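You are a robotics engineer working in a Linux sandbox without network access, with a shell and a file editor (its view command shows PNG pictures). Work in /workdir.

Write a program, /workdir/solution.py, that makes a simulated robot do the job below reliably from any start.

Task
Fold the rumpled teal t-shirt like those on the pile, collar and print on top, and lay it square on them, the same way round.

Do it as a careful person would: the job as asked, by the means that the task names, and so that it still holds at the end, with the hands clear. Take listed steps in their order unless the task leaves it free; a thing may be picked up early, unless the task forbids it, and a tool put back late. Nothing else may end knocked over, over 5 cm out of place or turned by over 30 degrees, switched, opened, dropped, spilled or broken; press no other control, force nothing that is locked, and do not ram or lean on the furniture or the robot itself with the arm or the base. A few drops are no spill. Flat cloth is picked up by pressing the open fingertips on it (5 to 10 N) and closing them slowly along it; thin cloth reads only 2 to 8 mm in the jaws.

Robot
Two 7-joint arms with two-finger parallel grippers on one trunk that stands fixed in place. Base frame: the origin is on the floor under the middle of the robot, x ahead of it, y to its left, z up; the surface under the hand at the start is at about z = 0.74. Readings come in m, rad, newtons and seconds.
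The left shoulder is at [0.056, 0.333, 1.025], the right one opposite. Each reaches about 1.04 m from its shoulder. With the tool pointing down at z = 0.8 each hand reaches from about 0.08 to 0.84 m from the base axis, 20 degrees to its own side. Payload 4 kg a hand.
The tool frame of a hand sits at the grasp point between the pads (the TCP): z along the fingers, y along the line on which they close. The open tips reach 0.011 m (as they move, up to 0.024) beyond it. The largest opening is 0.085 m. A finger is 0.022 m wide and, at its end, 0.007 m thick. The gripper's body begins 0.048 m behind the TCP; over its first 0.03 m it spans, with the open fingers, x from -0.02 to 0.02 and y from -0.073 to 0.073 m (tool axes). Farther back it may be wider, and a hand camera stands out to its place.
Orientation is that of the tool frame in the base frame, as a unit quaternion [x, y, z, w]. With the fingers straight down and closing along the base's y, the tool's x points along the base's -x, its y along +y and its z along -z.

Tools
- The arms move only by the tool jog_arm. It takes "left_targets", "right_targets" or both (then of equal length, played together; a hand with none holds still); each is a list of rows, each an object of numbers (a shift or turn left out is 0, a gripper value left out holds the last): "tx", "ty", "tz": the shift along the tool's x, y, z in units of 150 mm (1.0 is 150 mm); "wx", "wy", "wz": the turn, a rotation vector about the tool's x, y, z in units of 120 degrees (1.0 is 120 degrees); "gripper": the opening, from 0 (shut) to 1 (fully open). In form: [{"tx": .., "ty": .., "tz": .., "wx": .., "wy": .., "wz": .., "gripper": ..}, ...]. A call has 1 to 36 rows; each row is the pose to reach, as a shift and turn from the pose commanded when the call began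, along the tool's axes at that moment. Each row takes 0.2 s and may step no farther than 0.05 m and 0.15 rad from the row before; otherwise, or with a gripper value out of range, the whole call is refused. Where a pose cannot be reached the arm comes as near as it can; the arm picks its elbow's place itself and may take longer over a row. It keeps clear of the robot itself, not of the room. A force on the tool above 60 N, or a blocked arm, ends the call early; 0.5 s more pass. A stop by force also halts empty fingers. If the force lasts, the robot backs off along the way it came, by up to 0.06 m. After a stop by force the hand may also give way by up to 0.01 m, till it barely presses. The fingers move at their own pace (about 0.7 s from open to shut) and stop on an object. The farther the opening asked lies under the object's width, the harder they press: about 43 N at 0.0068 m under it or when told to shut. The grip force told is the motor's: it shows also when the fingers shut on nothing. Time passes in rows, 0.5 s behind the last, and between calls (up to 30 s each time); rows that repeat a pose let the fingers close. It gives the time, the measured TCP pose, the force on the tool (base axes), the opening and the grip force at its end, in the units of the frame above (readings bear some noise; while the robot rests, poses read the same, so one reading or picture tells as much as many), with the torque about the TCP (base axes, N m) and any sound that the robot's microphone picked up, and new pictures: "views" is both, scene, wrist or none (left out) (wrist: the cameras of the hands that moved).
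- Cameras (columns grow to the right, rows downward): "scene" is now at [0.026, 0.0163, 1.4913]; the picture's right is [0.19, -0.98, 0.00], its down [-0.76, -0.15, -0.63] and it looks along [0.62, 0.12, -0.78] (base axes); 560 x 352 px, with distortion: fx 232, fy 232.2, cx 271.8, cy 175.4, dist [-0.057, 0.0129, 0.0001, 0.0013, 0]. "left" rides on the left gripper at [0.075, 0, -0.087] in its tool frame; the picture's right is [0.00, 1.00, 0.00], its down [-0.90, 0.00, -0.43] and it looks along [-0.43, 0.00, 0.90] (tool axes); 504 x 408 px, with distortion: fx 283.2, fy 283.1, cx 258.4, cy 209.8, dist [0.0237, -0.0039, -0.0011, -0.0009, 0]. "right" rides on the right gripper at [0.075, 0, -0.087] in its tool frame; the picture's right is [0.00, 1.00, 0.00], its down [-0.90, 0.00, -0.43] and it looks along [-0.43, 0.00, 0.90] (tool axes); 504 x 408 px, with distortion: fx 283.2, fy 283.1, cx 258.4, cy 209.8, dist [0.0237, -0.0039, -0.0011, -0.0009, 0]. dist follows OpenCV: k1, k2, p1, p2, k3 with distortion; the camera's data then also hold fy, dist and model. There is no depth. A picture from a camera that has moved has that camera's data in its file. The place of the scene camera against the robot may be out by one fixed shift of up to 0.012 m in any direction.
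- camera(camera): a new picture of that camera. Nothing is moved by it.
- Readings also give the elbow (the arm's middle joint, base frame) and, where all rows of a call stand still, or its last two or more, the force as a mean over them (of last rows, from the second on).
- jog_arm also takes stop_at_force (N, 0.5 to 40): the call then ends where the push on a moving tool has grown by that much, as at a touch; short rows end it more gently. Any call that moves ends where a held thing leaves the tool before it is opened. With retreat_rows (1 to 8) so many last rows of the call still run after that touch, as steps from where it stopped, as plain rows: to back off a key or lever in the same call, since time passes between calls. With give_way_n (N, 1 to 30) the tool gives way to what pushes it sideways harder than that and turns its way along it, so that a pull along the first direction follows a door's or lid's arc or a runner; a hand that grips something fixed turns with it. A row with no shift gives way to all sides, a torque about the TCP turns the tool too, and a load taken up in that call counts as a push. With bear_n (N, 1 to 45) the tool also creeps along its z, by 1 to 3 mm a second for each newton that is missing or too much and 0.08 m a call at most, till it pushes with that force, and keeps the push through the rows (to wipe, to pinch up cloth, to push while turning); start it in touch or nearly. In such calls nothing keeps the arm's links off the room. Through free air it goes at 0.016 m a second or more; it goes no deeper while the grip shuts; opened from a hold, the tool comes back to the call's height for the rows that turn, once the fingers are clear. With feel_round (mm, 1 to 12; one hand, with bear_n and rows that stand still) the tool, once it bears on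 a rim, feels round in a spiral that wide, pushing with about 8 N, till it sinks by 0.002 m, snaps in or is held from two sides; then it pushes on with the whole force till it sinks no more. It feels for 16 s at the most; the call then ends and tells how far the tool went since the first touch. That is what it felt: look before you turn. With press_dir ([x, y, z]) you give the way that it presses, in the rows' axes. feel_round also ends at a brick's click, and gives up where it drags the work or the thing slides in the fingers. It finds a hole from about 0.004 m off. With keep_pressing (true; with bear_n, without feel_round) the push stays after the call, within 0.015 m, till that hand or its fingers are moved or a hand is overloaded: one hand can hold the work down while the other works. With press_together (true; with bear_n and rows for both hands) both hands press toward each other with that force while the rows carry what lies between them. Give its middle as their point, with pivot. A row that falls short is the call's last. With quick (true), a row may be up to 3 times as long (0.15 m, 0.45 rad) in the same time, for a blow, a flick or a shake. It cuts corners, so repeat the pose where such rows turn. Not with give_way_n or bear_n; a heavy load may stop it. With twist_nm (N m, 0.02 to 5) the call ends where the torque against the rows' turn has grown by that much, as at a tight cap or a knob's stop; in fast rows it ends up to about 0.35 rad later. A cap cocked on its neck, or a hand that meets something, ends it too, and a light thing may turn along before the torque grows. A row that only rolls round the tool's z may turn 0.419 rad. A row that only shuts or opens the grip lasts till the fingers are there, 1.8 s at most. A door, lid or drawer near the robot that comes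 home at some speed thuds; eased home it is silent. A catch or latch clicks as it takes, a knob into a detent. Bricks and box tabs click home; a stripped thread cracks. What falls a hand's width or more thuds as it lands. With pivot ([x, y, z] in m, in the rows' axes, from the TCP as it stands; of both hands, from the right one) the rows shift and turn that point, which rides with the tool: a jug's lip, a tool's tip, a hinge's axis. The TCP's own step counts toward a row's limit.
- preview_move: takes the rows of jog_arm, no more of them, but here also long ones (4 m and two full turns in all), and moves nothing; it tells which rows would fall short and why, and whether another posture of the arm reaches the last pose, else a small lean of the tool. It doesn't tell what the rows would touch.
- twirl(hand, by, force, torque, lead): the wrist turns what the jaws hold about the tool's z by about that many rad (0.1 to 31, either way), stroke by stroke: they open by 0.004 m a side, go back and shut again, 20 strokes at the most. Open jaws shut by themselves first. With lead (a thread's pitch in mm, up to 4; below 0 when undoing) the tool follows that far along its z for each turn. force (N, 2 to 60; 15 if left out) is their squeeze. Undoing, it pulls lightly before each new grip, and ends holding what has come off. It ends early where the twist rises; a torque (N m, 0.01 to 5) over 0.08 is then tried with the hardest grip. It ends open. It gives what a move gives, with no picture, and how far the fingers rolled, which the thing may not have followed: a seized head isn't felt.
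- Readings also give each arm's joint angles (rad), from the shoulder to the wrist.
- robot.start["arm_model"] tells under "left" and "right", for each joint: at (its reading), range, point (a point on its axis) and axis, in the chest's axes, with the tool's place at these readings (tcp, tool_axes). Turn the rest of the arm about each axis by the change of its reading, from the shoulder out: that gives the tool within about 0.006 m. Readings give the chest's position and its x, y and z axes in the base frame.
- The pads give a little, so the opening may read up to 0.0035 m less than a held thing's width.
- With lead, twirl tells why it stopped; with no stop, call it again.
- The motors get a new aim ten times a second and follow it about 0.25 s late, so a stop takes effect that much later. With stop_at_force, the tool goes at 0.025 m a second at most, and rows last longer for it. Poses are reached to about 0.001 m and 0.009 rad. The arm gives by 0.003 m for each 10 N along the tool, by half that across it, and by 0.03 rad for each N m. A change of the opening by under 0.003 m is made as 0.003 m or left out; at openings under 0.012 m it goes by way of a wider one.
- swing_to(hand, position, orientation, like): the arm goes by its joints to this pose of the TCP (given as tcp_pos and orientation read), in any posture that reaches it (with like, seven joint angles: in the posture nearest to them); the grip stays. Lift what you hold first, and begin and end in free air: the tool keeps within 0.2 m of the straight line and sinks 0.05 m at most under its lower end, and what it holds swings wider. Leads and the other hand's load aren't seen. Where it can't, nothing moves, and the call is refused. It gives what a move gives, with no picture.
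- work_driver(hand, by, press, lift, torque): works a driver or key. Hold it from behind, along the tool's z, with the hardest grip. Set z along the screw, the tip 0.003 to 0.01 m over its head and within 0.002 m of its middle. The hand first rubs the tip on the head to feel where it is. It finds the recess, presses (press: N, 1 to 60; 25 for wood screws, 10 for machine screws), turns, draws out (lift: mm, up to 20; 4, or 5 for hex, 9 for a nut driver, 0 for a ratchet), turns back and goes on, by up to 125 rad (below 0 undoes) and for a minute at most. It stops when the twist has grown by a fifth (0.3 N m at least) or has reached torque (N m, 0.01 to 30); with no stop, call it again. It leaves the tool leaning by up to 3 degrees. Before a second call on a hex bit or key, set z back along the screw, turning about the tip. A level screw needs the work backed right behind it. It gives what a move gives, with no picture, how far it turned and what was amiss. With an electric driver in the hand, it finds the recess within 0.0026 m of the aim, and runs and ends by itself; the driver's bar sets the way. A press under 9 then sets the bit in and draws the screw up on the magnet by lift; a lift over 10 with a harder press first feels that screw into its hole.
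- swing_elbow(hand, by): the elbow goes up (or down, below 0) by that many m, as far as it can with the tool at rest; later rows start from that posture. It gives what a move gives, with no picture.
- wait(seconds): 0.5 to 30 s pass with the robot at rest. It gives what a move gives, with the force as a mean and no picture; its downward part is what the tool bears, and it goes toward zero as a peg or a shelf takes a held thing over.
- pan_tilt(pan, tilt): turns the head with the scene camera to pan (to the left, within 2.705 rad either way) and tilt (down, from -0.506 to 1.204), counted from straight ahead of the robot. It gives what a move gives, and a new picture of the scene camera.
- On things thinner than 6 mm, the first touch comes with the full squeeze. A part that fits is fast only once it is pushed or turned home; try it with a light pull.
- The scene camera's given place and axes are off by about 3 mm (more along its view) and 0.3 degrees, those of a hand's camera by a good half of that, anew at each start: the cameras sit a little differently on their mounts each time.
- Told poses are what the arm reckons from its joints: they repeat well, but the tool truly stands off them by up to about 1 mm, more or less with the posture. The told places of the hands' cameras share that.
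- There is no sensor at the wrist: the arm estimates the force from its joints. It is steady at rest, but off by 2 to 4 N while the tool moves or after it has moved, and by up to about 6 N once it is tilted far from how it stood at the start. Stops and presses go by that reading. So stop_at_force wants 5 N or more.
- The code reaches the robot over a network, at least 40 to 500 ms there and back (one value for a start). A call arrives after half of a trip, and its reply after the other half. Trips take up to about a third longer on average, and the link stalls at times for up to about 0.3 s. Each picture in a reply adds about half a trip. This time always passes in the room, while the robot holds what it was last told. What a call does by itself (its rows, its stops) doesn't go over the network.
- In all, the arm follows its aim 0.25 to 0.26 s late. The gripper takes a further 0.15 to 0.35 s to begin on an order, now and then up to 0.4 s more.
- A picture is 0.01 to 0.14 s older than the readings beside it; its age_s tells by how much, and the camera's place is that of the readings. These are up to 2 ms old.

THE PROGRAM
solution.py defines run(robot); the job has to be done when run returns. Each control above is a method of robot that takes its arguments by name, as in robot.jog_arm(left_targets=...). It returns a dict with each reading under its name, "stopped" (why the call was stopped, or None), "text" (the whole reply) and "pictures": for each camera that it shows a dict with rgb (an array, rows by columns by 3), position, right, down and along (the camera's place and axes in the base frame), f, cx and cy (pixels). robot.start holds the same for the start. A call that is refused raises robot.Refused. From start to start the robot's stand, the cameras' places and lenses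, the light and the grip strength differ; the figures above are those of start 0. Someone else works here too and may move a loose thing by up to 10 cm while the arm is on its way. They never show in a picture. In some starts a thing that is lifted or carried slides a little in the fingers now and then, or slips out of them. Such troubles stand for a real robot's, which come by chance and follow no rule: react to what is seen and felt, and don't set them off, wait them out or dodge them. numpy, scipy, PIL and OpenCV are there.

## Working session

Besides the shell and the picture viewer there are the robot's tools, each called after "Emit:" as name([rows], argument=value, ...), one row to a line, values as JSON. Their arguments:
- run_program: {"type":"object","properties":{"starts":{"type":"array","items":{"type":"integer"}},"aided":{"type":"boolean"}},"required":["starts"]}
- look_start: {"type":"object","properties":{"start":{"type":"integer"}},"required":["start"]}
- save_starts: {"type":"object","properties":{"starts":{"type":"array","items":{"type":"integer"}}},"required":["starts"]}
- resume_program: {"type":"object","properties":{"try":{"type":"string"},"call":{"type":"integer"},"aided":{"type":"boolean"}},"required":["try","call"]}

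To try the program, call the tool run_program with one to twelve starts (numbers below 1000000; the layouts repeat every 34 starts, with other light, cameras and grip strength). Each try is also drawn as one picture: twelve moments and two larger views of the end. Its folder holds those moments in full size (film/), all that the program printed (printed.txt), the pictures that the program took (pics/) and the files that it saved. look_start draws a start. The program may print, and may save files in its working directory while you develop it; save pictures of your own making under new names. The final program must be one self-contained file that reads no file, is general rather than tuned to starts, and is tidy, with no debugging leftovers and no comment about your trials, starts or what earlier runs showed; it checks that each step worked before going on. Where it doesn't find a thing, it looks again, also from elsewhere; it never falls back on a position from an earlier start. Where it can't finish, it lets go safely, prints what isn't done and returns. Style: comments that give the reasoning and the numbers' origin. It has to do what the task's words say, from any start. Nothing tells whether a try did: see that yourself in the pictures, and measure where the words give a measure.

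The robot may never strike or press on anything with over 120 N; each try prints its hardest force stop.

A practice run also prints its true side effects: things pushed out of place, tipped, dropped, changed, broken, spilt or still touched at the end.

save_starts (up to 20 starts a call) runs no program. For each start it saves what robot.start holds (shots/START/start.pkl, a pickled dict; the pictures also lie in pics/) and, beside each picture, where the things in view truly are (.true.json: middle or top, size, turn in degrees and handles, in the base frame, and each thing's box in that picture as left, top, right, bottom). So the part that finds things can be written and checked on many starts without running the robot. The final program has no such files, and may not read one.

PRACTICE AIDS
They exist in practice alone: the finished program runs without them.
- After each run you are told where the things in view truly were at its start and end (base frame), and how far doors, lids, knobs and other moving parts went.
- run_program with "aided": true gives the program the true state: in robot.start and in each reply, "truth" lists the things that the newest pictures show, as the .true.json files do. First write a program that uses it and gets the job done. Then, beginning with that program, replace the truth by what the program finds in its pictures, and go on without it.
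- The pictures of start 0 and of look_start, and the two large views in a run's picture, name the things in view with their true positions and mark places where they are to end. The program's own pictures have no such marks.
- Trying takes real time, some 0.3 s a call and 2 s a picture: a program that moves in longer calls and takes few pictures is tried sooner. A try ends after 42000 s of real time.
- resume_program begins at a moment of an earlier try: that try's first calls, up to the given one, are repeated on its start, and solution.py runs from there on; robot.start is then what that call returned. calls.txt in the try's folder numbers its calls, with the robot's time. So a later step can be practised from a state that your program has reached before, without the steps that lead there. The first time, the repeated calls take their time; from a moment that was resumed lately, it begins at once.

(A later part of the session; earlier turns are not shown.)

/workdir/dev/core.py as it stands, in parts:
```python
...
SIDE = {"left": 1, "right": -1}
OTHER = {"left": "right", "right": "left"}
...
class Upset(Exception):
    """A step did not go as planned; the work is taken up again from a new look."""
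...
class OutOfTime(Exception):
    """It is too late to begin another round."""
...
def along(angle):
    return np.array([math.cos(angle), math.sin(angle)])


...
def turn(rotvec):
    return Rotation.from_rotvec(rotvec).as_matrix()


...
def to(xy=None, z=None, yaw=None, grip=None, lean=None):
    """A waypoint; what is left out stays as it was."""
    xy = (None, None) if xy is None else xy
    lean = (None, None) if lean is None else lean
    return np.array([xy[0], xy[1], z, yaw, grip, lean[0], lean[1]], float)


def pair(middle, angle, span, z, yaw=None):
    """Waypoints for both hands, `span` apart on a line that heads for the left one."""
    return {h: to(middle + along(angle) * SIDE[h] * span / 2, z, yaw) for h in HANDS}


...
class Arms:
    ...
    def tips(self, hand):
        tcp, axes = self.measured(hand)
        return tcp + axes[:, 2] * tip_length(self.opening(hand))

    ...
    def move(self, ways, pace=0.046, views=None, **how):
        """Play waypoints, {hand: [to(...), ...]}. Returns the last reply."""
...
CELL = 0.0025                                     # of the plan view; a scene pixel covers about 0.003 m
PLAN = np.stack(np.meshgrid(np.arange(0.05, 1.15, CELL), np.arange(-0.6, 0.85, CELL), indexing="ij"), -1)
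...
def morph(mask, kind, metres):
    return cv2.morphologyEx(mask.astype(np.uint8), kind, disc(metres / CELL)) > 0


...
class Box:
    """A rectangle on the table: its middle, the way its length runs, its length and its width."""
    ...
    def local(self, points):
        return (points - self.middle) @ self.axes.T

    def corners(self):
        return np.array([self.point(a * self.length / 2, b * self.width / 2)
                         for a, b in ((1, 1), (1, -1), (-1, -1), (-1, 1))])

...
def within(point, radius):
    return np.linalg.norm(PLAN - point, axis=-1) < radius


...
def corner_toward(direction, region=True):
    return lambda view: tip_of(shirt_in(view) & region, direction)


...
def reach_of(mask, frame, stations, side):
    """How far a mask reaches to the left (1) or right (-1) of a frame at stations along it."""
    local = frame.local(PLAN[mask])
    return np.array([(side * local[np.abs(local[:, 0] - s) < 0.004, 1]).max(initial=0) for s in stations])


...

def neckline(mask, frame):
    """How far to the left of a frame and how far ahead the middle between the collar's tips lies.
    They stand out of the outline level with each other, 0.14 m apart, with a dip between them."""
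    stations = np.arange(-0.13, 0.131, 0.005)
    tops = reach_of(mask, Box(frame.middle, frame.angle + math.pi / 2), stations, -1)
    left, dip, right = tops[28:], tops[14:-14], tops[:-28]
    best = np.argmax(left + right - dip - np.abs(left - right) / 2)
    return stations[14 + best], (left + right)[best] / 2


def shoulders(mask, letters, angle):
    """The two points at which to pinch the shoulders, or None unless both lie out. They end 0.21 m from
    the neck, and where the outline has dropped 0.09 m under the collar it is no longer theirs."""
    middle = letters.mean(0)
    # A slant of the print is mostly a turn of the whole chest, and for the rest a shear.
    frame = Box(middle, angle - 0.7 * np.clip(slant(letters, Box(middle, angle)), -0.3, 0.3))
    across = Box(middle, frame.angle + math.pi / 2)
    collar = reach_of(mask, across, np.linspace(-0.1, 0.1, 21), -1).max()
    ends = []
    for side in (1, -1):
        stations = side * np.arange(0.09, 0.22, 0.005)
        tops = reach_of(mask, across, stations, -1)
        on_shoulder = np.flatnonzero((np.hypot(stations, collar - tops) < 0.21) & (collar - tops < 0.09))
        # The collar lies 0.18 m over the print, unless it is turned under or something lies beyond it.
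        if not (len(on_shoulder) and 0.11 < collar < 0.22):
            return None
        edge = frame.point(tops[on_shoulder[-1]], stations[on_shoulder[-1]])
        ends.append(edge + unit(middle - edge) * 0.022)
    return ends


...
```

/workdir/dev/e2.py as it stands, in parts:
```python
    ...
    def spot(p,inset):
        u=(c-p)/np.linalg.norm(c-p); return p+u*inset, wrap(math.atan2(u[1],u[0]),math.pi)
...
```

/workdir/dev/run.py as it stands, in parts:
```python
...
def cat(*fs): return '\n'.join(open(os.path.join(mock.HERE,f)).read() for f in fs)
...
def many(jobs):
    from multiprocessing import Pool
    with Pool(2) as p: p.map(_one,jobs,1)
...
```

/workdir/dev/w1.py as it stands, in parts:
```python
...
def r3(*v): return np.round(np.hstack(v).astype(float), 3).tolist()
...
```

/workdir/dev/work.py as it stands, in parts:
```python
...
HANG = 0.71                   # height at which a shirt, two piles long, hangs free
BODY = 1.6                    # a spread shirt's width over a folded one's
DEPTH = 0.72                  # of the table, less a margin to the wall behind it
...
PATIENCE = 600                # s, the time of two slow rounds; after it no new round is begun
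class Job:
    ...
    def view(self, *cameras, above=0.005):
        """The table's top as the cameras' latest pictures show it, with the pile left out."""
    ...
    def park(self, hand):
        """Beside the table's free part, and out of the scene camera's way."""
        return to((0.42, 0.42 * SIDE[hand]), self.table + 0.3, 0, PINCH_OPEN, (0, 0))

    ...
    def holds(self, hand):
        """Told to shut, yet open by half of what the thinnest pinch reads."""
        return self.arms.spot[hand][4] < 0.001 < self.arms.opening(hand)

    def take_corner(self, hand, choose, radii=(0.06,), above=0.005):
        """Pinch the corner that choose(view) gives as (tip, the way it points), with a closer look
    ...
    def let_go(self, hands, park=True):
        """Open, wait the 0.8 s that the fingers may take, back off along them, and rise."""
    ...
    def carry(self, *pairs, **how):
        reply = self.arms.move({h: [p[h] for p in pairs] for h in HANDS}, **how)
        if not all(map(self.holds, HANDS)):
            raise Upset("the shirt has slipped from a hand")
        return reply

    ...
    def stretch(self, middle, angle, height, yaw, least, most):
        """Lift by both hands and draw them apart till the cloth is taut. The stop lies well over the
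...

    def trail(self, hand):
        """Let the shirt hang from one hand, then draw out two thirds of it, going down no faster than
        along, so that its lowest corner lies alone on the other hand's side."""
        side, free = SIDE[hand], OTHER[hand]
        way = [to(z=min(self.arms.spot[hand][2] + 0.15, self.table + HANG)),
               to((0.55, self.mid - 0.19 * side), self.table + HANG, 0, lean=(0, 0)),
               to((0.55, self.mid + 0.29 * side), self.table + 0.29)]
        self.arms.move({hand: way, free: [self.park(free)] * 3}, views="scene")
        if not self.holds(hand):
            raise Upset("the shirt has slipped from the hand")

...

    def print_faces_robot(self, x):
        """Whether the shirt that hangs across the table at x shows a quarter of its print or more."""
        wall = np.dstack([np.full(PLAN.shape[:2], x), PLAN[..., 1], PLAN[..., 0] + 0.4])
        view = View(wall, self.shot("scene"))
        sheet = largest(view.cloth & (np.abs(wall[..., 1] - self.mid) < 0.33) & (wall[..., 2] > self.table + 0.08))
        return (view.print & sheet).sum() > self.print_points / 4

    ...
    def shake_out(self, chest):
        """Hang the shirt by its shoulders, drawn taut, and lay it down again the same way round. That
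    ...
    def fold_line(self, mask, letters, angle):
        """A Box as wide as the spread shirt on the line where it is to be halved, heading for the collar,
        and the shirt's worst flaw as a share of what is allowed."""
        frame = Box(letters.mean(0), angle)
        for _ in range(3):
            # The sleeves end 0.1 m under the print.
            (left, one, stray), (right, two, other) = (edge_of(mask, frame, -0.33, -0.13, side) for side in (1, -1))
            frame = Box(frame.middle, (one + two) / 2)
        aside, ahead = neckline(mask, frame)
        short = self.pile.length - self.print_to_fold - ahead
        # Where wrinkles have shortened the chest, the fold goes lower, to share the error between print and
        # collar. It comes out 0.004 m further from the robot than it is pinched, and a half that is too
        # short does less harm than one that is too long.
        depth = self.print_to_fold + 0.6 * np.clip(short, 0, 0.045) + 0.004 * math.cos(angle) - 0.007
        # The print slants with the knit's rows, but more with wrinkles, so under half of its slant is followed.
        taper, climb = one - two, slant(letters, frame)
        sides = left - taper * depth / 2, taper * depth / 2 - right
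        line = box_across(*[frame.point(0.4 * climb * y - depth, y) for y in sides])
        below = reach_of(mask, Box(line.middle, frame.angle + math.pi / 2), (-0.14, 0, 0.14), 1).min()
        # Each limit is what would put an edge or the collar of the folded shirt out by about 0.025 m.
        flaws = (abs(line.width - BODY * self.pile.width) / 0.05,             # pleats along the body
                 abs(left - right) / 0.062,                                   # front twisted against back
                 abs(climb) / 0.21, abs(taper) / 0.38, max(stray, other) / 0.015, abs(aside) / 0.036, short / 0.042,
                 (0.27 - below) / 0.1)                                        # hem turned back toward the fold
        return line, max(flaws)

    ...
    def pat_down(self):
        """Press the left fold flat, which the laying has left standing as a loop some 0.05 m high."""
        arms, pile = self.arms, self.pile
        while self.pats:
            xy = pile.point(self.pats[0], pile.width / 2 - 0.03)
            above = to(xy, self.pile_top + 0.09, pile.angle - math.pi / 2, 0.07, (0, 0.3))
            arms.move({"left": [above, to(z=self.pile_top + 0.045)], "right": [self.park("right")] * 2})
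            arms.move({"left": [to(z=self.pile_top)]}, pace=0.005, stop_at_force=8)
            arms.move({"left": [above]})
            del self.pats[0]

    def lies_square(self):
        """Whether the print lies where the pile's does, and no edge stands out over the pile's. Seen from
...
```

```bash
cd /workdir; cat dev/w2.py; echo ------; cat dev/k5.py; echo -----; cat dev/k4.py; echo ----; cat dev/g5.py; ls runs | tail -40; ls runs/016_start140 runs/016_start140/* | head -60; nproc
```

```text
# ================================================================ development log (changes no decision)
import time, sys
T0, NOTE, LOG, V = time.time(), [0], open("log.txt", "w"), {}
def r3(*v): return np.round(np.hstack(v).astype(float), 3).tolist()
class Spy:
    def __init__(s, robot): s.r, s.start, s.Refused, s.n = robot, robot.start, robot.Refused, 0
    def call(s, name, **k):
        extra = name == "jog_arm" and "views" not in k
        if extra: k["views"] = "scene"
        r = getattr(s.r, name)(**k); s.n += 1
        if extra: r = dict(r); r["pictures"] = {}
        t = " ".join(f"{h[0].upper()}{r3(r[h + '_tcp_pos'])} F{np.round(r[h + '_wrist_force']).astype(int).tolist()} o{r[h + '_opening'] * 1000:.1f}" for h in HANDS if h + "_tcp_pos" in r)
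        LOG.write(f"{s.n} [{r.get('clock')}|{time.time() - T0:.0f}] {t} {r.get('stopped') or ''}\n")
        LOG.write(f"      q {[np.round(r.get(h + '_joint angles', 0), 2).tolist() for h in HANDS]}\n"); LOG.flush()
        return r
    def jog_arm(s, **k): return s.call("jog_arm", **k)
    def swing_to(s, **k): return s.call("swing_to", **k)
    def pan_tilt(s, **k): return s.call("pan_tilt", **k)
    def wait(s, **k): return s.call("wait", **k)
def note(name, view, points=(), lines=()):
    im, nearest = None, np.full(PLAN.shape[:2], np.inf)
    for picture, hidden in view.shots:
        shown = lay_out(picture, picture["rgb"], view.points); distance = np.linalg.norm(view.points - picture["position"], axis=-1)
        better = (lay_out(picture, ~hidden, view.points) > 0.5) & (distance < nearest); nearest[better] = distance[better]
        im = shown if im is None else np.where(better[..., None], shown, im)
    im = (255 * (im / 255.) ** 0.7).astype(np.uint8)
    im[view.cloth & ~morph(view.cloth, cv2.MORPH_ERODE, CELL)] = (255, 80, 80)
    im[~view.seen] //= 2
    px = lambda p: tuple(int(v) for v in ((np.array(p[:2]) - PLAN[0, 0]) / CELL)[::-1])
    for k, p in enumerate(points): cv2.circle(im, px(p), 4, [(255, 255, 0), (0, 90, 255), (255, 0, 255), (255, 128, 0)][k % 4], 2)
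    for l in lines: cv2.polylines(im, [np.array([px(p) for p in l])], False, (255, 255, 0), 1)
    im = np.ascontiguousarray(im[::-1, ::-1][30:420, 30:540])
    cv2.putText(im, f"{NOTE[0]} {name}", (3, 16), 0, 0.6, (255, 0, 0), 2)
    cv2.imwrite(f"n{NOTE[0]:02d}_{name.split()[0]}.png", im[..., ::-1]); NOTE[0] += 1
LAST = {}
def say(*a): LOG.write("== " + " ".join(map(str, a)) + "\n"); LOG.flush()
def after(owner, name, report):
    f = owner[name] if isinstance(owner, dict) else getattr(owner, name); code = f.__code__
    def g(*a, **k):
        got, old = {}, sys.gettrace()
        def tracer(frame, event, arg):
            if frame.f_code is not code: return None
            sys.settrace(lambda *x: None); frame.f_trace_lines = False
            def local(fr, ev, ar):
                if ev == "return": got.update(fr.f_locals)
                return local
            return local
        sys.settrace(tracer)
        try: out = f(*a, **k)
        except Upset as e: say(name, "raised", repr(e)[:150]); raise
        finally:
            if old is None: sys.settrace(None)
        try: report(type("L", (), got), out)
        except Exception as e: say("report", name, repr(e))
        return out
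    if isinstance(owner, dict): owner[name] = g
    else: setattr(owner, name, g)
def _pile(l, out):
    j = l.self; note("pile", l.view, [l.letters.mean(0)], [np.vstack([j.pile.corners()] * 2)])
    say("table", r3(j.table, j.near, j.right), "pile", r3(j.pile_top, j.pile.middle, j.pile.angle, j.pile.length, j.pile.width, j.print_to_fold, j.print_points))
def _square(l, out):
    note("end", l.view, [], [np.vstack([l.pile.corners()] * 2)]); h = np.array([l.pile.length, l.pile.width]) / 2; o = l.pile.local(PLAN[l.mask])
    say("square?", out, "far,left,near,right", r3(o.max(0) - h, -o.min(0) - h), "print", r3(l.shift, slant(l.letters, l.pile), len(l.letters) / l.self.print_points))
after(Job, "overlook", lambda l, o: LAST.update(view=l.view))
after(globals(), "shoulders", lambda l, o: (say("shoulders", bool(o), r3(l.collar), o and r3(np.linalg.norm(o[0] - o[1]))), note("shoulders", LAST["view"], [l.middle, *(o or [])])))
after(Job, "fold_line", lambda l, o: (say("flat", r3(o[1]), "width,twist,climb,taper,stray,aside,ahead,below", np.round(l.flaws, 2).tolist(), "w,depth", r3(l.line.width, l.depth)), note("flat", LAST["view"], [l.letters.mean(0)], [l.line.corners()])))
after(Job, "half_shirt", lambda l, o: (say("half", r3(o[2]), "L,extra,climb,stray,aside", r3(l.half.length, l.extra, slant(l.letters, l.half), l.stray, l.aside)), note("half", LAST["view"], [l.middle], [[l.half.point(0, 0.25), l.half.point(0, -0.25)]])))
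after(Job, "lies_square", _square); after(Job, "measure_pile", _pile)
after(Job, "close_on", lambda l, o: say("grip", [round(l.arms.opening(h) * 1000, 1) for h in l.points]))
after(Job, "stretch", lambda l, o: say("span", round(o, 3)))
after(Job, "take_corner", lambda l, o: (note("corner", l.view, [l.tip]), l.tries_left < 2 and say("MISSED", 2 - l.tries_left)))
after(Job, "check_unmoved", lambda l, o: LOG.write(f"      fresh {area(l.fresh):.4f}\n"))
after(Job, "chest", lambda l, o: l.view.points[0, 0, 2] > 0 and note("chest", l.view, [o[0]]))
after(Job, "shoulder", lambda l, o: o and (say("beside collar", r3(o[0])), note("beside", l.view, [o[0]])))
after(Job, "print_faces_robot", lambda l, o: note(f"hang {(l.view.print & l.sheet).sum()}", l.view))
after(Job, "take_hem", lambda l, o: say("hem", r3(l.ahead, l.aside), "tries", l._ + 1))
for _n in ("spread", "shake_out", "halve", "stack", "pat_down", "put_down", "take_off_pile"):
    after(Job, _n, lambda l, o, _n=_n: say(_n, "->", o, l.self.stage, round(l.self.arms.read["clock"])))
_run = run
def run(robot):
    globals().update({k: v for k, v in V.items() if k.isupper()})
    _run(Spy(robot))
------
from run import *
S=cat('core.py','work.py','w1.py').replace("def shake_out(self, chest):","def shake_out(self, chest):\n        raise OutOfTime()")
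J=[((S,14,0),dict(name='c',V=dict(flat=-1,stage='rumpled',PATIENCE=100))),((S,1,1),dict(name='d',V=dict(PATIENCE=100)))]
many(J)
-----
from run import *
W=cat('w2.py').replace('V = time.time(), [0], open("log.txt", "w"), {}','_V = time.time(), [0], open("log.txt", "w"), {}')
S=cat('core.py','work.py')+W.replace('_run = run','_run0 = run').replace('_run(Spy','_run0(Spy').replace('in V.items()','in _V.items()')+cat('w1.py').replace("for n in ('survey'","for n in ('survey',) or ('survey'")
hook='''
class G:
    n=0
    def random(s):
        s.n+=1; return 0 if s.n==2 else 1
def arm(robot=robot,G=G,f=Job.stretch,done=[]):
    def g(self,m,a,h,*r):
        if 0.3<h<0.42 and not done: done.append(1); robot.rng0=robot.rng; G.__getattr__=lambda s,k:getattr(robot.rng0,k); robot.rng=G(); robot.slip=1
        try: return f(self,m,a,h,*r)
        finally: robot.slip=0
    Job.stretch=g
arm()
'''
J=[((S,14,0),dict(name='c',V=dict(flat=1,PATIENCE=140,hook=hook))),((S,1,1),dict(name='d',V=dict(flat=1,stage='rumpled',PATIENCE=100)))]
many(J)
----
from feat import *
exec(open('work.py').read())
import pickle
prof=[]
for run in sorted(glob.glob('/workdir/runs/01[456]_start*')):
    O=overlooks(run); j=Job.__new__(Job); j.pile=Box(pile_of(run)[:2],0,0.358,0.284); j.print_to_fold=0.165
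    for k,pair in enumerate(O):
        a,b=load(pair[0]),load(pair[1]); yaw=heading(-a['down'])
        if not(k and abs(yaw-math.pi/2)<0.5): continue
        v,m=view_of(run,pair); P=lettering(v,m)
        if P is None or area(m)>0.2 or abs(np.linalg.eigh(np.cov(P.T))[1][0,1])<0.8: continue
        half,_,_=j.half_shirt(m,P,math.pi/2); frame=Box(P.mean(0),half.angle)
        st=np.arange(-0.2,0.201,0.005); tops=reach_of(m,Box(frame.middle,frame.angle+math.pi/2),st,-1)
        aside,ahead=neckline(m,frame); i=int(round((aside+0.2)/0.005))
        print(run[-12:],round(aside,3),round(ahead,3),'prom',round(min(tops[i+14],tops[i-14])-tops[i],3),'diff',round(tops[i+14]-tops[i-14],3),'top-ahead',round(tops.max()-ahead,3))
        prof.append((run[-3:],st,tops,aside))
pickle.dump(prof,open('/tmp/prof.pkl','wb'))
im=np.full((150*7,400*5,3),255,np.uint8)
for k,(n,st,t,a) in enumerate(prof):
    o=np.array([400*(k%5)+200,150*(k//5)]); pts=(np.c_[-st*950,(0.225-t)*1200]+o).astype(np.int32)
    cv2.polylines(im,[pts],False,(0,0,0),1); cv2.putText(im,n,tuple(o+(-190,20)),0,0.6,(255,0,0),2)
    for d in(-.07,.07): cv2.line(im,(int(o[0]-(a+d)*950),o[1]+5),(int(o[0]-(a+d)*950),o[1]+100),(255,0,0),1)
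Image.fromarray(im).save('t.png')
013_start32
013_start33
013_start34
013_start35
014_start14
014_start16
014_start26
014_start27
014_start28
014_start29
014_start30
014_start31
014_start32
014_start33
014_start34
014_start35
015_start118
015_start119
015_start120
015_start121
015_start122
015_start123
015_start124
015_start125
015_start126
015_start127
015_start128
015_start129
016_start130
016_start131
016_start132
016_start133
016_start134
016_start135
016_start136
016_start137
016_start138
016_start139
016_start140
016_start141
runs/016_start140/calls.txt
runs/016_start140/film.png
runs/016_start140/printed.txt
runs/016_start140/solution.py

runs/016_start140:
calls.txt
film.png
printed.txt
solution.py
2
```

```bash
cd /workdir; grep -h "== table" runs/015_start*/log.txt runs/014_start*/log.txt 2>/dev/null | awk 'NR%2' | head -24; ls runs/015_start120 | head -30; ls runs/*/pics 2>/dev/null | head -30; cat dev/run.py dev/w1.py; grep -h -E "== (hem|shoulders|span|flat|spread|shake_out)" runs/015_start12[0-3]/log.txt | head -70
```

```text
== table [0.739, 0.255, -0.368] pile [0.777, 0.453, 0.469, 0.0, 0.356, 0.284, 0.162, 795.0]
== table [0.739, 0.293, -0.373] pile [0.777, 0.498, 0.469, 0.0, 0.356, 0.284, 0.163, 751.0]
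== table [0.739, 0.248, -0.31] pile [0.773, 0.451, 0.52, 0.0, 0.359, 0.286, 0.162, 781.0]
== table [0.739, 0.19, -0.373] pile [0.771, 0.4, 0.469, 0.0, 0.356, 0.284, 0.163, 690.0]
== table [0.739, 0.19, -0.373] pile [0.771, 0.4, 0.469, 0.0, 0.356, 0.284, 0.162, 708.0]
== table [0.739, 0.288, -0.36] pile [0.775, 0.502, 0.475, 0.011, 0.356, 0.284, 0.163, 725.0]
== table [0.739, 0.25, -0.31] pile [0.773, 0.453, 0.52, 0.01, 0.359, 0.284, 0.162, 840.0]
== table [0.739, 0.19, -0.36] pile [0.773, 0.397, 0.47, 0.0, 0.356, 0.281, 0.165, 674.0]
== table [0.739, 0.235, -0.32] pile [0.773, 0.45, 0.523, 0.011, 0.355, 0.284, 0.161, 845.0]
== table [0.739, 0.193, -0.363] pile [0.777, 0.401, 0.47, 0.0, 0.354, 0.281, 0.163, 639.0]
== table [0.739, 0.245, -0.32] pile [0.775, 0.453, 0.518, 0.0, 0.356, 0.286, 0.161, 783.0]
== table [0.739, 0.198, -0.365] pile [0.773, 0.399, 0.468, 0.0, 0.359, 0.286, 0.165, 670.0]
== table [0.74, 0.203, -0.36] pile [0.774, 0.401, 0.471, 0.0, 0.359, 0.284, 0.166, 610.0]
calls.txt
film.png
log.txt
n00_pile.png
n01_chest.png
n02_chest.png
n03_corner.png
n04_corner.png
n05_corner.png
n06_corner.png
n07_corner.png
n08_hang.png
n09_shoulders.png
n10_flat.png
n11_shoulders.png
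n12_flat.png
n13_pile.png
n14_half.png
n15_end.png
printed.txt
solution.py
import sys,os,shutil,time,json,numpy as np
from PIL import Image
import mock
def play(src,start=1,heap=0,name=None,V=None,**kw):
    out=f'/tmp/m/{name or f"{start}_{heap}"}'; shutil.rmtree(out,ignore_errors=True); os.makedirs(out+'/pics')
    r=mock.Robot(start,heap,out,**kw); g={'__name__':'sol'}; os.chdir(out)
    exec(compile(src,'sol','exec'),g)
    if V: g['V'].update(V)
    so=sys.stdout; sys.stdout=open('printed.txt','w',1); t=time.time()
    try: g['run'](r)
    except BaseException:
        import traceback; traceback.print_exc(file=sys.stdout)
    print('END clock',round(r.clock),'active',round(r.active),'real',round(time.time()-t)); sys.stdout=so
    if r.film: r.savefilm('film.png')
    Image.fromarray(r.top()).save('top.png'); np.save('x.npy',r.c.x)
    return r
def cat(*fs): return '\n'.join(open(os.path.join(mock.HERE,f)).read() for f in fs)
def _one(a): play(*a[0],**a[1]); return 0
def many(jobs):
    from multiprocessing import Pool
    with Pool(2) as p: p.map(_one,jobs,1)
def sheet(paths,out,cols=4,scale=1):
    ims=[Image.open(p).convert('RGB') if os.path.exists(p) else None for p in paths]; w=max(i.width for i in ims if i); h=max(i.height for i in ims if i)
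    S=Image.new('RGB',(w*cols,h*-(-len(ims)//cols)))
    for k,i in enumerate(ims):
        if i: S.paste(i,(w*(k%cols),h*(k//cols)))
    S.resize((int(S.width*scale),int(S.height*scale)),Image.LANCZOS).save(out)

# ===== mock harness
import time, traceback
V={}
_run=run
def r3(*v): return np.round(np.hstack(v).astype(float), 3).tolist()
def wrap_method(name, show=None):
    f=getattr(Job,name)
    def g(self,*a,**k):
        try: out=f(self,*a,**k)
        except (Upset,) as e:
            print('   [',name,'raised',repr(e),']'); raise
        print('   [',name,round(self.arms.read['clock']),self.stage, show(self,out) if show else (out if isinstance(out,(bool,np.bool_,str,float)) else ''),']'); return out
    setattr(Job,name,g)
for n in ('survey','spread','shake_out','halve','stack','pat_down','lies_square','put_down','take_off_pile','take_chest','take_hem','stretch'): wrap_method(n)
wrap_method('fold_line',lambda s,o:r3(o[0].width,o[1])); wrap_method('half_shirt',lambda s,o:r3(o[0].length,o[1],o[2]))
wrap_method('measure_pile',lambda s,o:r3(s.pile.middle,s.pile.length,s.pile.width,s.print_to_fold,s.print_points,s.pile_top))
def run(robot):
    globals().update({k:v for k,v in V.items() if k.isupper()})
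    survey=Job.survey
    def sv(job):
        survey(job); c=robot.c
        if V.get('flat'):
            c.x[:,0]=job.near+0.355+V['flat']*(0.34-c.U[:,1]); c.x[:,1]=job.mid-V['flat']*c.U[:,0]; c.x[:,2]=0.745+c.U[:,2]*c.th*0.55; c.x[:,1]+=V.get('shear',0)*(0.34-c.U[:,1]); c.v[:]=0; robot.quiet=0; robot.wait(1)
            job.stage,job.collar=V.get('stage','spread'),0 if V['flat']>0 else math.pi
    Job.survey=sv
    if V.get('hook'): exec(V['hook'],globals(),{'robot':robot})
    _run(robot)
== span 0.467
== span 0.563
== span 0.558
== hem [0.23, 0.18] tries 3
== span 0.32
== spread -> None spread 175
== shoulders True [0.171] [0.279]
== span 0.422
== shake_out -> True spread 210
== flat [1.285] width,twist,climb,taper,stray,aside,ahead,below [0.37, 0.04, 0.03, 0.09, 0.11, 1.0, 1.29, -0.39] w [0.475]
== shoulders True [0.178] [0.368]
== span 0.345
== shake_out -> True spread 247
== flat [1.003] width,twist,climb,taper,stray,aside,ahead,below [0.69, 0.12, 0.46, 0.44, 0.32, 0.2, 1.0, -0.53] w [0.427]
== span 0.43
== span 0.45
== hem [0.254, 0.017] tries 1
== span 0.27
== spread -> None spread 114
== shoulders True [0.185] [0.268]
== span 0.52
== shake_out -> True spread 148
== flat [1.153] width,twist,climb,taper,stray,aside,ahead,below [0.14, 1.15, 0.42, 0.33, 0.15, 1.0, 0.99, -0.33] w [0.46]
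== shoulders True [0.172] [0.359]
== span 0.401
== shake_out -> True spread 185
== flat [0.444] width,twist,climb,taper,stray,aside,ahead,below [0.44, 0.09, 0.1, 0.05, 0.2, 0.2, 0.2, -0.39] w [0.474]
== span 0.446
== span 0.72
== hem [0.3, -0.193] tries 1
== span 0.348
== spread -> None spread 309
== span 0.631
== hem [0.302, -0.206] tries 1
== span 0.447
== spread -> None spread 392
== span 0.72
== hem [0.372, 0.089] tries 1
== span 0.52
== spread -> None spread 471
== shoulders False [0.265] None
== shake_out -> False spread 476
== span 0.674
== hem [0.294, -0.239] tries 1
== span 0.419
== spread -> None spread 557
== shoulders True [0.158] [0.358]
== span 0.355
== shake_out -> True spread 589
== flat [0.809] width,twist,climb,taper,stray,aside,ahead,below [0.1, 0.81, 0.75, 0.08, 0.17, 0.0, 0.54, 0.19] w [0.459]
== span 0.431
== span 0.498
== span 0.581
== hem [0.332, -0.17] tries 2
== span 0.427
== spread -> None spread 156
== shoulders True [0.189] [0.358]
== span 0.349
== shake_out -> True spread 189
== flat [0.497] width,twist,climb,taper,stray,aside,ahead,below [0.04, 0.5, 0.22, 0.14, 0.1, 0.2, 0.26, 0.08] w [0.456]
== span 0.428
== span 0.572
== hem [0.346, 0.163] tries 1
== span 0.415
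== spread -> None spread 114
== shoulders True [0.165] [0.362]
== span 0.377
== shake_out -> True spread 144
== flat [1.208] width,twist,climb,taper,stray,aside,ahead,below [0.27, 1.21, 0.72, 0.36, 0.12, 0.2, 1.13, -0.49] w [0.467]
== shoulders True [0.176] [0.363]
```

```bash
cd /workdir/dev; python3 - <<'EOF'
s=open('work.py').read()
a=s.index("    def trail(self, hand):"); b=s.index("    def print_faces_robot")
new='''    def clearance(self, xy):
        """How high over the table the shirt ends that hangs at xy, up to 0.2 m. The higher its end,
        the further off the head sees it against the table."""
        eye = self.arms.pictures["scene"]["position"]
        cloth = morph(self.view("scene").cloth, cv2.MORPH_OPEN, CELL) & (np.abs(PLAN[..., 1] - xy[1]) < 0.13)
        end = PLAN[cloth][:, 0].min(initial=self.near + DEPTH)
        return np.clip((eye[2] - self.table) * (end - xy[0]) / (end - eye[0]), 0, 0.2)

    def trail(self, hand):
        """Let the shirt hang from one hand, lower it till it touches, and drag it out, so that its lowest
        corner lies alone on the other hand's side. Going down half as fast as along keeps that flat."""
        side, free = SIDE[hand], OTHER[hand]
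        start, end = np.array([0.55, self.mid - 0.19 * side]), np.array([0.55, self.mid + 0.29 * side])
        way = [to(z=min(self.arms.spot[hand][2] + 0.15, self.table + HANG)),
               to(start, self.table + HANG, 0, lean=(0, 0))]
        self.arms.move({hand: way, free: [self.park(free)] * 2}, views="scene")
        touch = self.table + HANG - self.clearance(start)
        self.arms.move({hand: [to(z=touch), to(end, touch - 0.24)]}, views="scene")
        if not self.holds(hand):
            raise Upset("the shirt has slipped from the hand")

    def take_hem(self, upper):
        """From the chest in one hand to one corner of the hem in each."""
        lower = OTHER[upper]
        # The shirt is laid toward the robot and askew, which brings the free corner to the upper hand's side.
        skew, outward = -0.26 * SIDE[lower], along(0.19 * SIDE[lower])
        x, y, drop = self.near + 0.08, self.mid - 0.04 * SIDE[lower], 0.48
        corner = None
        for _ in range(6):
            # Hung by its chest, a shirt's lowest point is on the hem, at or near a corner.
            if not corner:
                self.trail(upper)
            self.take_corner(lower, corner or corner_toward((0, SIDE[lower])))
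            # Hung by these two points, some 0.55 m apart, its lowest point is the hem's other corner,
            # less than the hem's width under the hands: lay it down so.
            span = self.stretch((x, y) + along(skew) * drop, skew + math.pi / 2, drop, 0, 0.44, 0.72)
            # The left hand comes down a hand's breadth short of the pile.
            end = np.array([x, min(y, self.pile.corners()[:, 1].min() - 0.06 - span / 2)])
            self.carry(pair(end + along(skew) * drop, skew + math.pi / 2, span, self.table + drop),
                       pair(end, skew + math.pi / 2, span, self.table + 0.06), views="scene")
            tip = corner_toward(outward)(self.view("scene"))[0]
            free = corner_toward(outward, within(tip, 0.1))
            ahead, aside = Box(self.arms.tips(lower)[:2], skew).local(tip)
            # A corner that lies more toward the chest than ahead, or too far off, belongs to a sleeve.
            # One that lies much closer than the hem is wide tells that the hand has a bunch.
            share = math.hypot(ahead, aside) / (BODY * self.pile.width)
            of_hem = abs(aside) < ahead and share < 1.15
            if corner and of_hem and share > 0.6:
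                self.let_go([upper])
                self.take_corner(upper, free)
                return
            # Only a corner that has hung free lies single and flat. So the first pinch, which may hold a
            # pleat, is always given up for it, and the corner that this frees is laid out in its turn.
            self.let_go([lower])
            corner = free if of_hem else None
        raise Upset("the corners of the hem do not come free")

'''
s=s[:a]+new+s[b:]
s=s.replace('''            arms.move({"left": [above]})
            del self.pats[0]
''','''            del self.pats[0]
            arms.move({"left": [above]})
''')
open('work.py','w').write(s)
c=open('core.py').read()
old=c[c.index("def neckline(mask, frame):"):c.index("def shoulders(mask")]
new='''def neckline(mask, frame):
    """How far to the left of a frame and how far ahead the middle between the collar's tips lies.
    They stand out of the outline level with each other, 0.14 m apart, with a dip of 0.006 m or more
    between them. With less, as where a tip is turned down, the collar is taken to be nearer the frame."""
    stations = np.arange(-0.13, 0.131, 0.005)
    tops = reach_of(mask, Box(frame.middle, frame.angle + math.pi / 2), stations, -1)
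    left, dip, right = tops[28:], tops[14:-14], tops[:-28]
    best = np.argmax(left + right - dip - np.abs(left - right) / 2)
    trust = np.clip((np.minimum(left, right) - dip)[best] / 0.006, 0, 1)
    return trust * stations[14 + best], (left + right)[best] / 2


'''
open('core.py','w').write(c.replace(old,new))
EOF
grep -h -E "== flat" ../runs/01[45]_start*/log.txt | awk '{print}' | head -70; grep -h "== hem" ../runs/01[345]_start*/log.txt | head -70
```

```text
== flat [0.67] width,twist,climb,taper,stray,aside,ahead,below [0.37, 0.0, 0.05, 0.07, 0.19, 0.6, 0.67, -0.36] w [0.437]
== flat [0.371] width,twist,climb,taper,stray,aside,ahead,below [0.06, 0.37, 0.22, 0.13, 0.16, 0.0, 0.32, 0.14] w [0.457]
== flat [1.285] width,twist,climb,taper,stray,aside,ahead,below [0.37, 0.04, 0.03, 0.09, 0.11, 1.0, 1.29, -0.39] w [0.475]
== flat [1.003] width,twist,climb,taper,stray,aside,ahead,below [0.69, 0.12, 0.46, 0.44, 0.32, 0.2, 1.0, -0.53] w [0.427]
== flat [1.153] width,twist,climb,taper,stray,aside,ahead,below [0.14, 1.15, 0.42, 0.33, 0.15, 1.0, 0.99, -0.33] w [0.46]
== flat [0.444] width,twist,climb,taper,stray,aside,ahead,below [0.44, 0.09, 0.1, 0.05, 0.2, 0.2, 0.2, -0.39] w [0.474]
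== flat [0.809] width,twist,climb,taper,stray,aside,ahead,below [0.1, 0.81, 0.75, 0.08, 0.17, 0.0, 0.54, 0.19] w [0.459]
== flat [0.497] width,twist,climb,taper,stray,aside,ahead,below [0.04, 0.5, 0.22, 0.14, 0.1, 0.2, 0.26, 0.08] w [0.456]
== flat [1.208] width,twist,climb,taper,stray,aside,ahead,below [0.27, 1.21, 0.72, 0.36, 0.12, 0.2, 1.13, -0.49] w [0.467]
== flat [0.956] width,twist,climb,taper,stray,aside,ahead,below [0.33, 0.96, 0.77, 0.18, 0.14, 0.0, 0.91, -0.45] w [0.47]
== flat [1.596] width,twist,climb,taper,stray,aside,ahead,below [0.63, 1.6, 0.11, 0.62, 0.24, 0.6, 1.16, -0.34] w [0.426]
== flat [0.628] width,twist,climb,taper,stray,aside,ahead,below [0.31, 0.47, 0.19, 0.19, 0.41, 0.0, 0.63, 0.28] w [0.468]
== flat [0.8] width,twist,climb,taper,stray,aside,ahead,below [0.34, 0.03, 0.04, 0.28, 0.21, 0.8, 0.18, -0.42] w [0.465]
== flat [1.724] width,twist,climb,taper,stray,aside,ahead,below [0.42, 1.72, 0.1, 0.31, 0.14, 0.4, 1.52, -0.68] w [0.436]
== flat [1.462] width,twist,climb,taper,stray,aside,ahead,below [0.22, 1.46, 0.4, 0.21, 0.28, 0.4, 1.46, -0.25] w [0.445]
== flat [1.382] width,twist,climb,taper,stray,aside,ahead,below [0.02, 1.01, 0.02, 0.01, 0.12, 0.8, 1.38, -0.38] w [0.456]
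== flat [2.198] width,twist,climb,taper,stray,aside,ahead,below [2.2, 1.7, 0.54, 0.62, 0.12, 0.6, 1.37, -0.69] w [0.356]
== flat [2.2] width,twist,climb,taper,stray,aside,ahead,below [2.2, 0.99, 0.76, 0.08, 0.09, 0.2, 1.05, 0.08] w [0.356]
== flat [1.903] width,twist,climb,taper,stray,aside,ahead,below [1.9, 0.88, 0.69, 0.09, 0.21, 0.4, 1.03, -0.13] w [0.369]
== flat [0.958] width,twist,climb,taper,stray,aside,ahead,below [0.66, 0.28, 0.01, 0.2, 0.13, 0.2, 0.96, -0.69] w [0.425]
== flat [0.629] width,twist,climb,taper,stray,aside,ahead,below [0.09, 0.07, 0.17, 0.1, 0.21, 0.4, 0.63, -0.06] w [0.446]
== flat [0.541] width,twist,climb,taper,stray,aside,ahead,below [0.04, 0.21, 0.54, 0.15, 0.12, 0.2, 0.5, -0.27] w [0.46]
== flat [1.498] width,twist,climb,taper,stray,aside,ahead,below [0.39, 1.5, 0.32, 0.21, 0.17, 0.0, 0.81, -0.08] w [0.441]
== flat [1.229] width,twist,climb,taper,stray,aside,ahead,below [0.21, 1.23, 0.04, 0.38, 0.2, 0.4, 0.72, 0.3] w [0.449]
== flat [1.307] width,twist,climb,taper,stray,aside,ahead,below [0.24, 1.31, 0.25, 0.35, 0.12, 1.0, 0.99, 0.4] w [0.447]
== flat [1.89] width,twist,climb,taper,stray,aside,ahead,below [0.63, 1.89, 0.32, 0.36, 0.94, 0.6, 1.25, -0.04] w [0.43]
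== flat [1.464] width,twist,climb,taper,stray,aside,ahead,below [0.38, 1.46, 0.09, 0.18, 0.31, 1.2, 1.17, -0.25] w [0.441]
== flat [1.691] width,twist,climb,taper,stray,aside,ahead,below [0.0, 1.69, 0.22, 0.07, 0.13, 1.0, 1.08, -0.38] w [0.458]
== flat [1.689] width,twist,climb,taper,stray,aside,ahead,below [0.0, 1.69, 0.17, 0.06, 0.15, 1.2, 1.12, -0.38] w [0.458]
== flat [0.874] width,twist,climb,taper,stray,aside,ahead,below [0.77, 0.87, 0.12, 0.31, 0.22, 0.2, 0.69, -0.19] w [0.419]
== hem [0.346, -0.163] tries 1
== hem [0.259, -0.103] tries 1
== hem [0.23, 0.18] tries 3
== hem [0.254, 0.017] tries 1
== hem [0.3, -0.193] tries 1
== hem [0.302, -0.206] tries 1
== hem [0.372, 0.089] tries 1
== hem [0.294, -0.239] tries 1
== hem [0.332, -0.17] tries 2
== hem [0.346, 0.163] tries 1
== hem [0.264, -0.148] tries 1
== hem [0.308, 0.068] tries 1
== hem [0.369, -0.171] tries 2
== hem [0.285, -0.057] tries 2
== hem [0.376, 0.172] tries 1
== hem [0.239, -0.157] tries 1
== hem [0.305, 0.17] tries 1
== hem [0.31, -0.176] tries 1
== hem [0.328, -0.153] tries 1
== hem [0.316, -0.173] tries 1
== hem [0.344, -0.164] tries 2
== hem [0.269, -0.194] tries 1
== hem [0.45, 0.136] tries 1
== hem [0.395, 0.141] tries 3
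```

```bash
cd /workdir/dev; sed -i 's/if corner and of_hem and share > 0.6:/if corner and of_hem and share > 0.65:/; s|flaws = (abs(line.width - BODY \* self.pile.width) / 0.05, |flaws = (abs(line.width - BODY * self.pile.width) / 0.04, |' work.py; grep -n "share > 0.65\|pile.width) / 0.04" work.py
cat > k6.py <<'EOF'
from run import *
S=cat('core.py','work.py','w1.py').replace("def shake_out(self, chest):","def shake_out(self, chest):\n        raise OutOfTime()")
S=S.replace("            if corner and of_hem and share","            print('hem',r3(ahead,aside,share))\n            if corner and of_hem and share").replace("'stretch'): wrap","'stretch','clearance'): wrap")
J=[((S,14,0),dict(name='c',V=dict(PATIENCE=100))),((S,1,1),dict(name='d',V=dict(PATIENCE=100)))]
many(J)
EOF
time timeout 560 python3 k6.py; cat /tmp/m/c/printed.txt /tmp/m/d/printed.txt
```

```text
356:            if corner and of_hem and share > 0.65:
436:        flaws = (abs(line.width - BODY * self.pile.width) / 0.04,             # pleats along the body
   [ measure_pile 31 unseen [0.404, 0.465, 0.359, 0.281, 0.158, 871.0, 0.78] ]
   [ survey 31 rumpled  ]
   [ take_chest 42 rumpled left ]
   [ clearance 47 rumpled 0.0 ]
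   [ stretch 67 rumpled 0.6799142283171087 ]
hem [0.371, 0.335, 1.111]
   [ stretch 88 rumpled 0.4801270450174987 ]
hem [0.432, 0.066, 0.971]
   [ take_hem 102 rumpled  ]
   [ stretch 109 rumpled 0.3799265989895614 ]
   [ spread 119 spread  ]
   [ put_down 122 spread  ]
Not done: the shirt lies on the table, not folded.
END clock 124 active 80 real 164
   [ measure_pile 30 unseen [0.455, 0.465, 0.356, 0.281, 0.155, 877.0, 0.78] ]
   [ survey 30 rumpled  ]
   [ take_chest 53 rumpled right ]
   [ clearance 57 rumpled 0.0 ]
   [ stretch 76 rumpled 0.5401013892944738 ]
hem [0.284, -0.073, 0.651]
   [ stretch 98 rumpled 0.5700088948733758 ]
hem [0.356, -0.136, 0.847]
   [ take_hem 112 rumpled  ]
   [ stretch 119 rumpled 0.36999573879945824 ]
   [ spread 129 spread  ]
   [ put_down 132 spread  ]
Not done: the shirt lies on the table, not folded.
END clock 134 active 85 real 174
real	2m57.811s
user	5m32.959s
sys	0m1.321s
```

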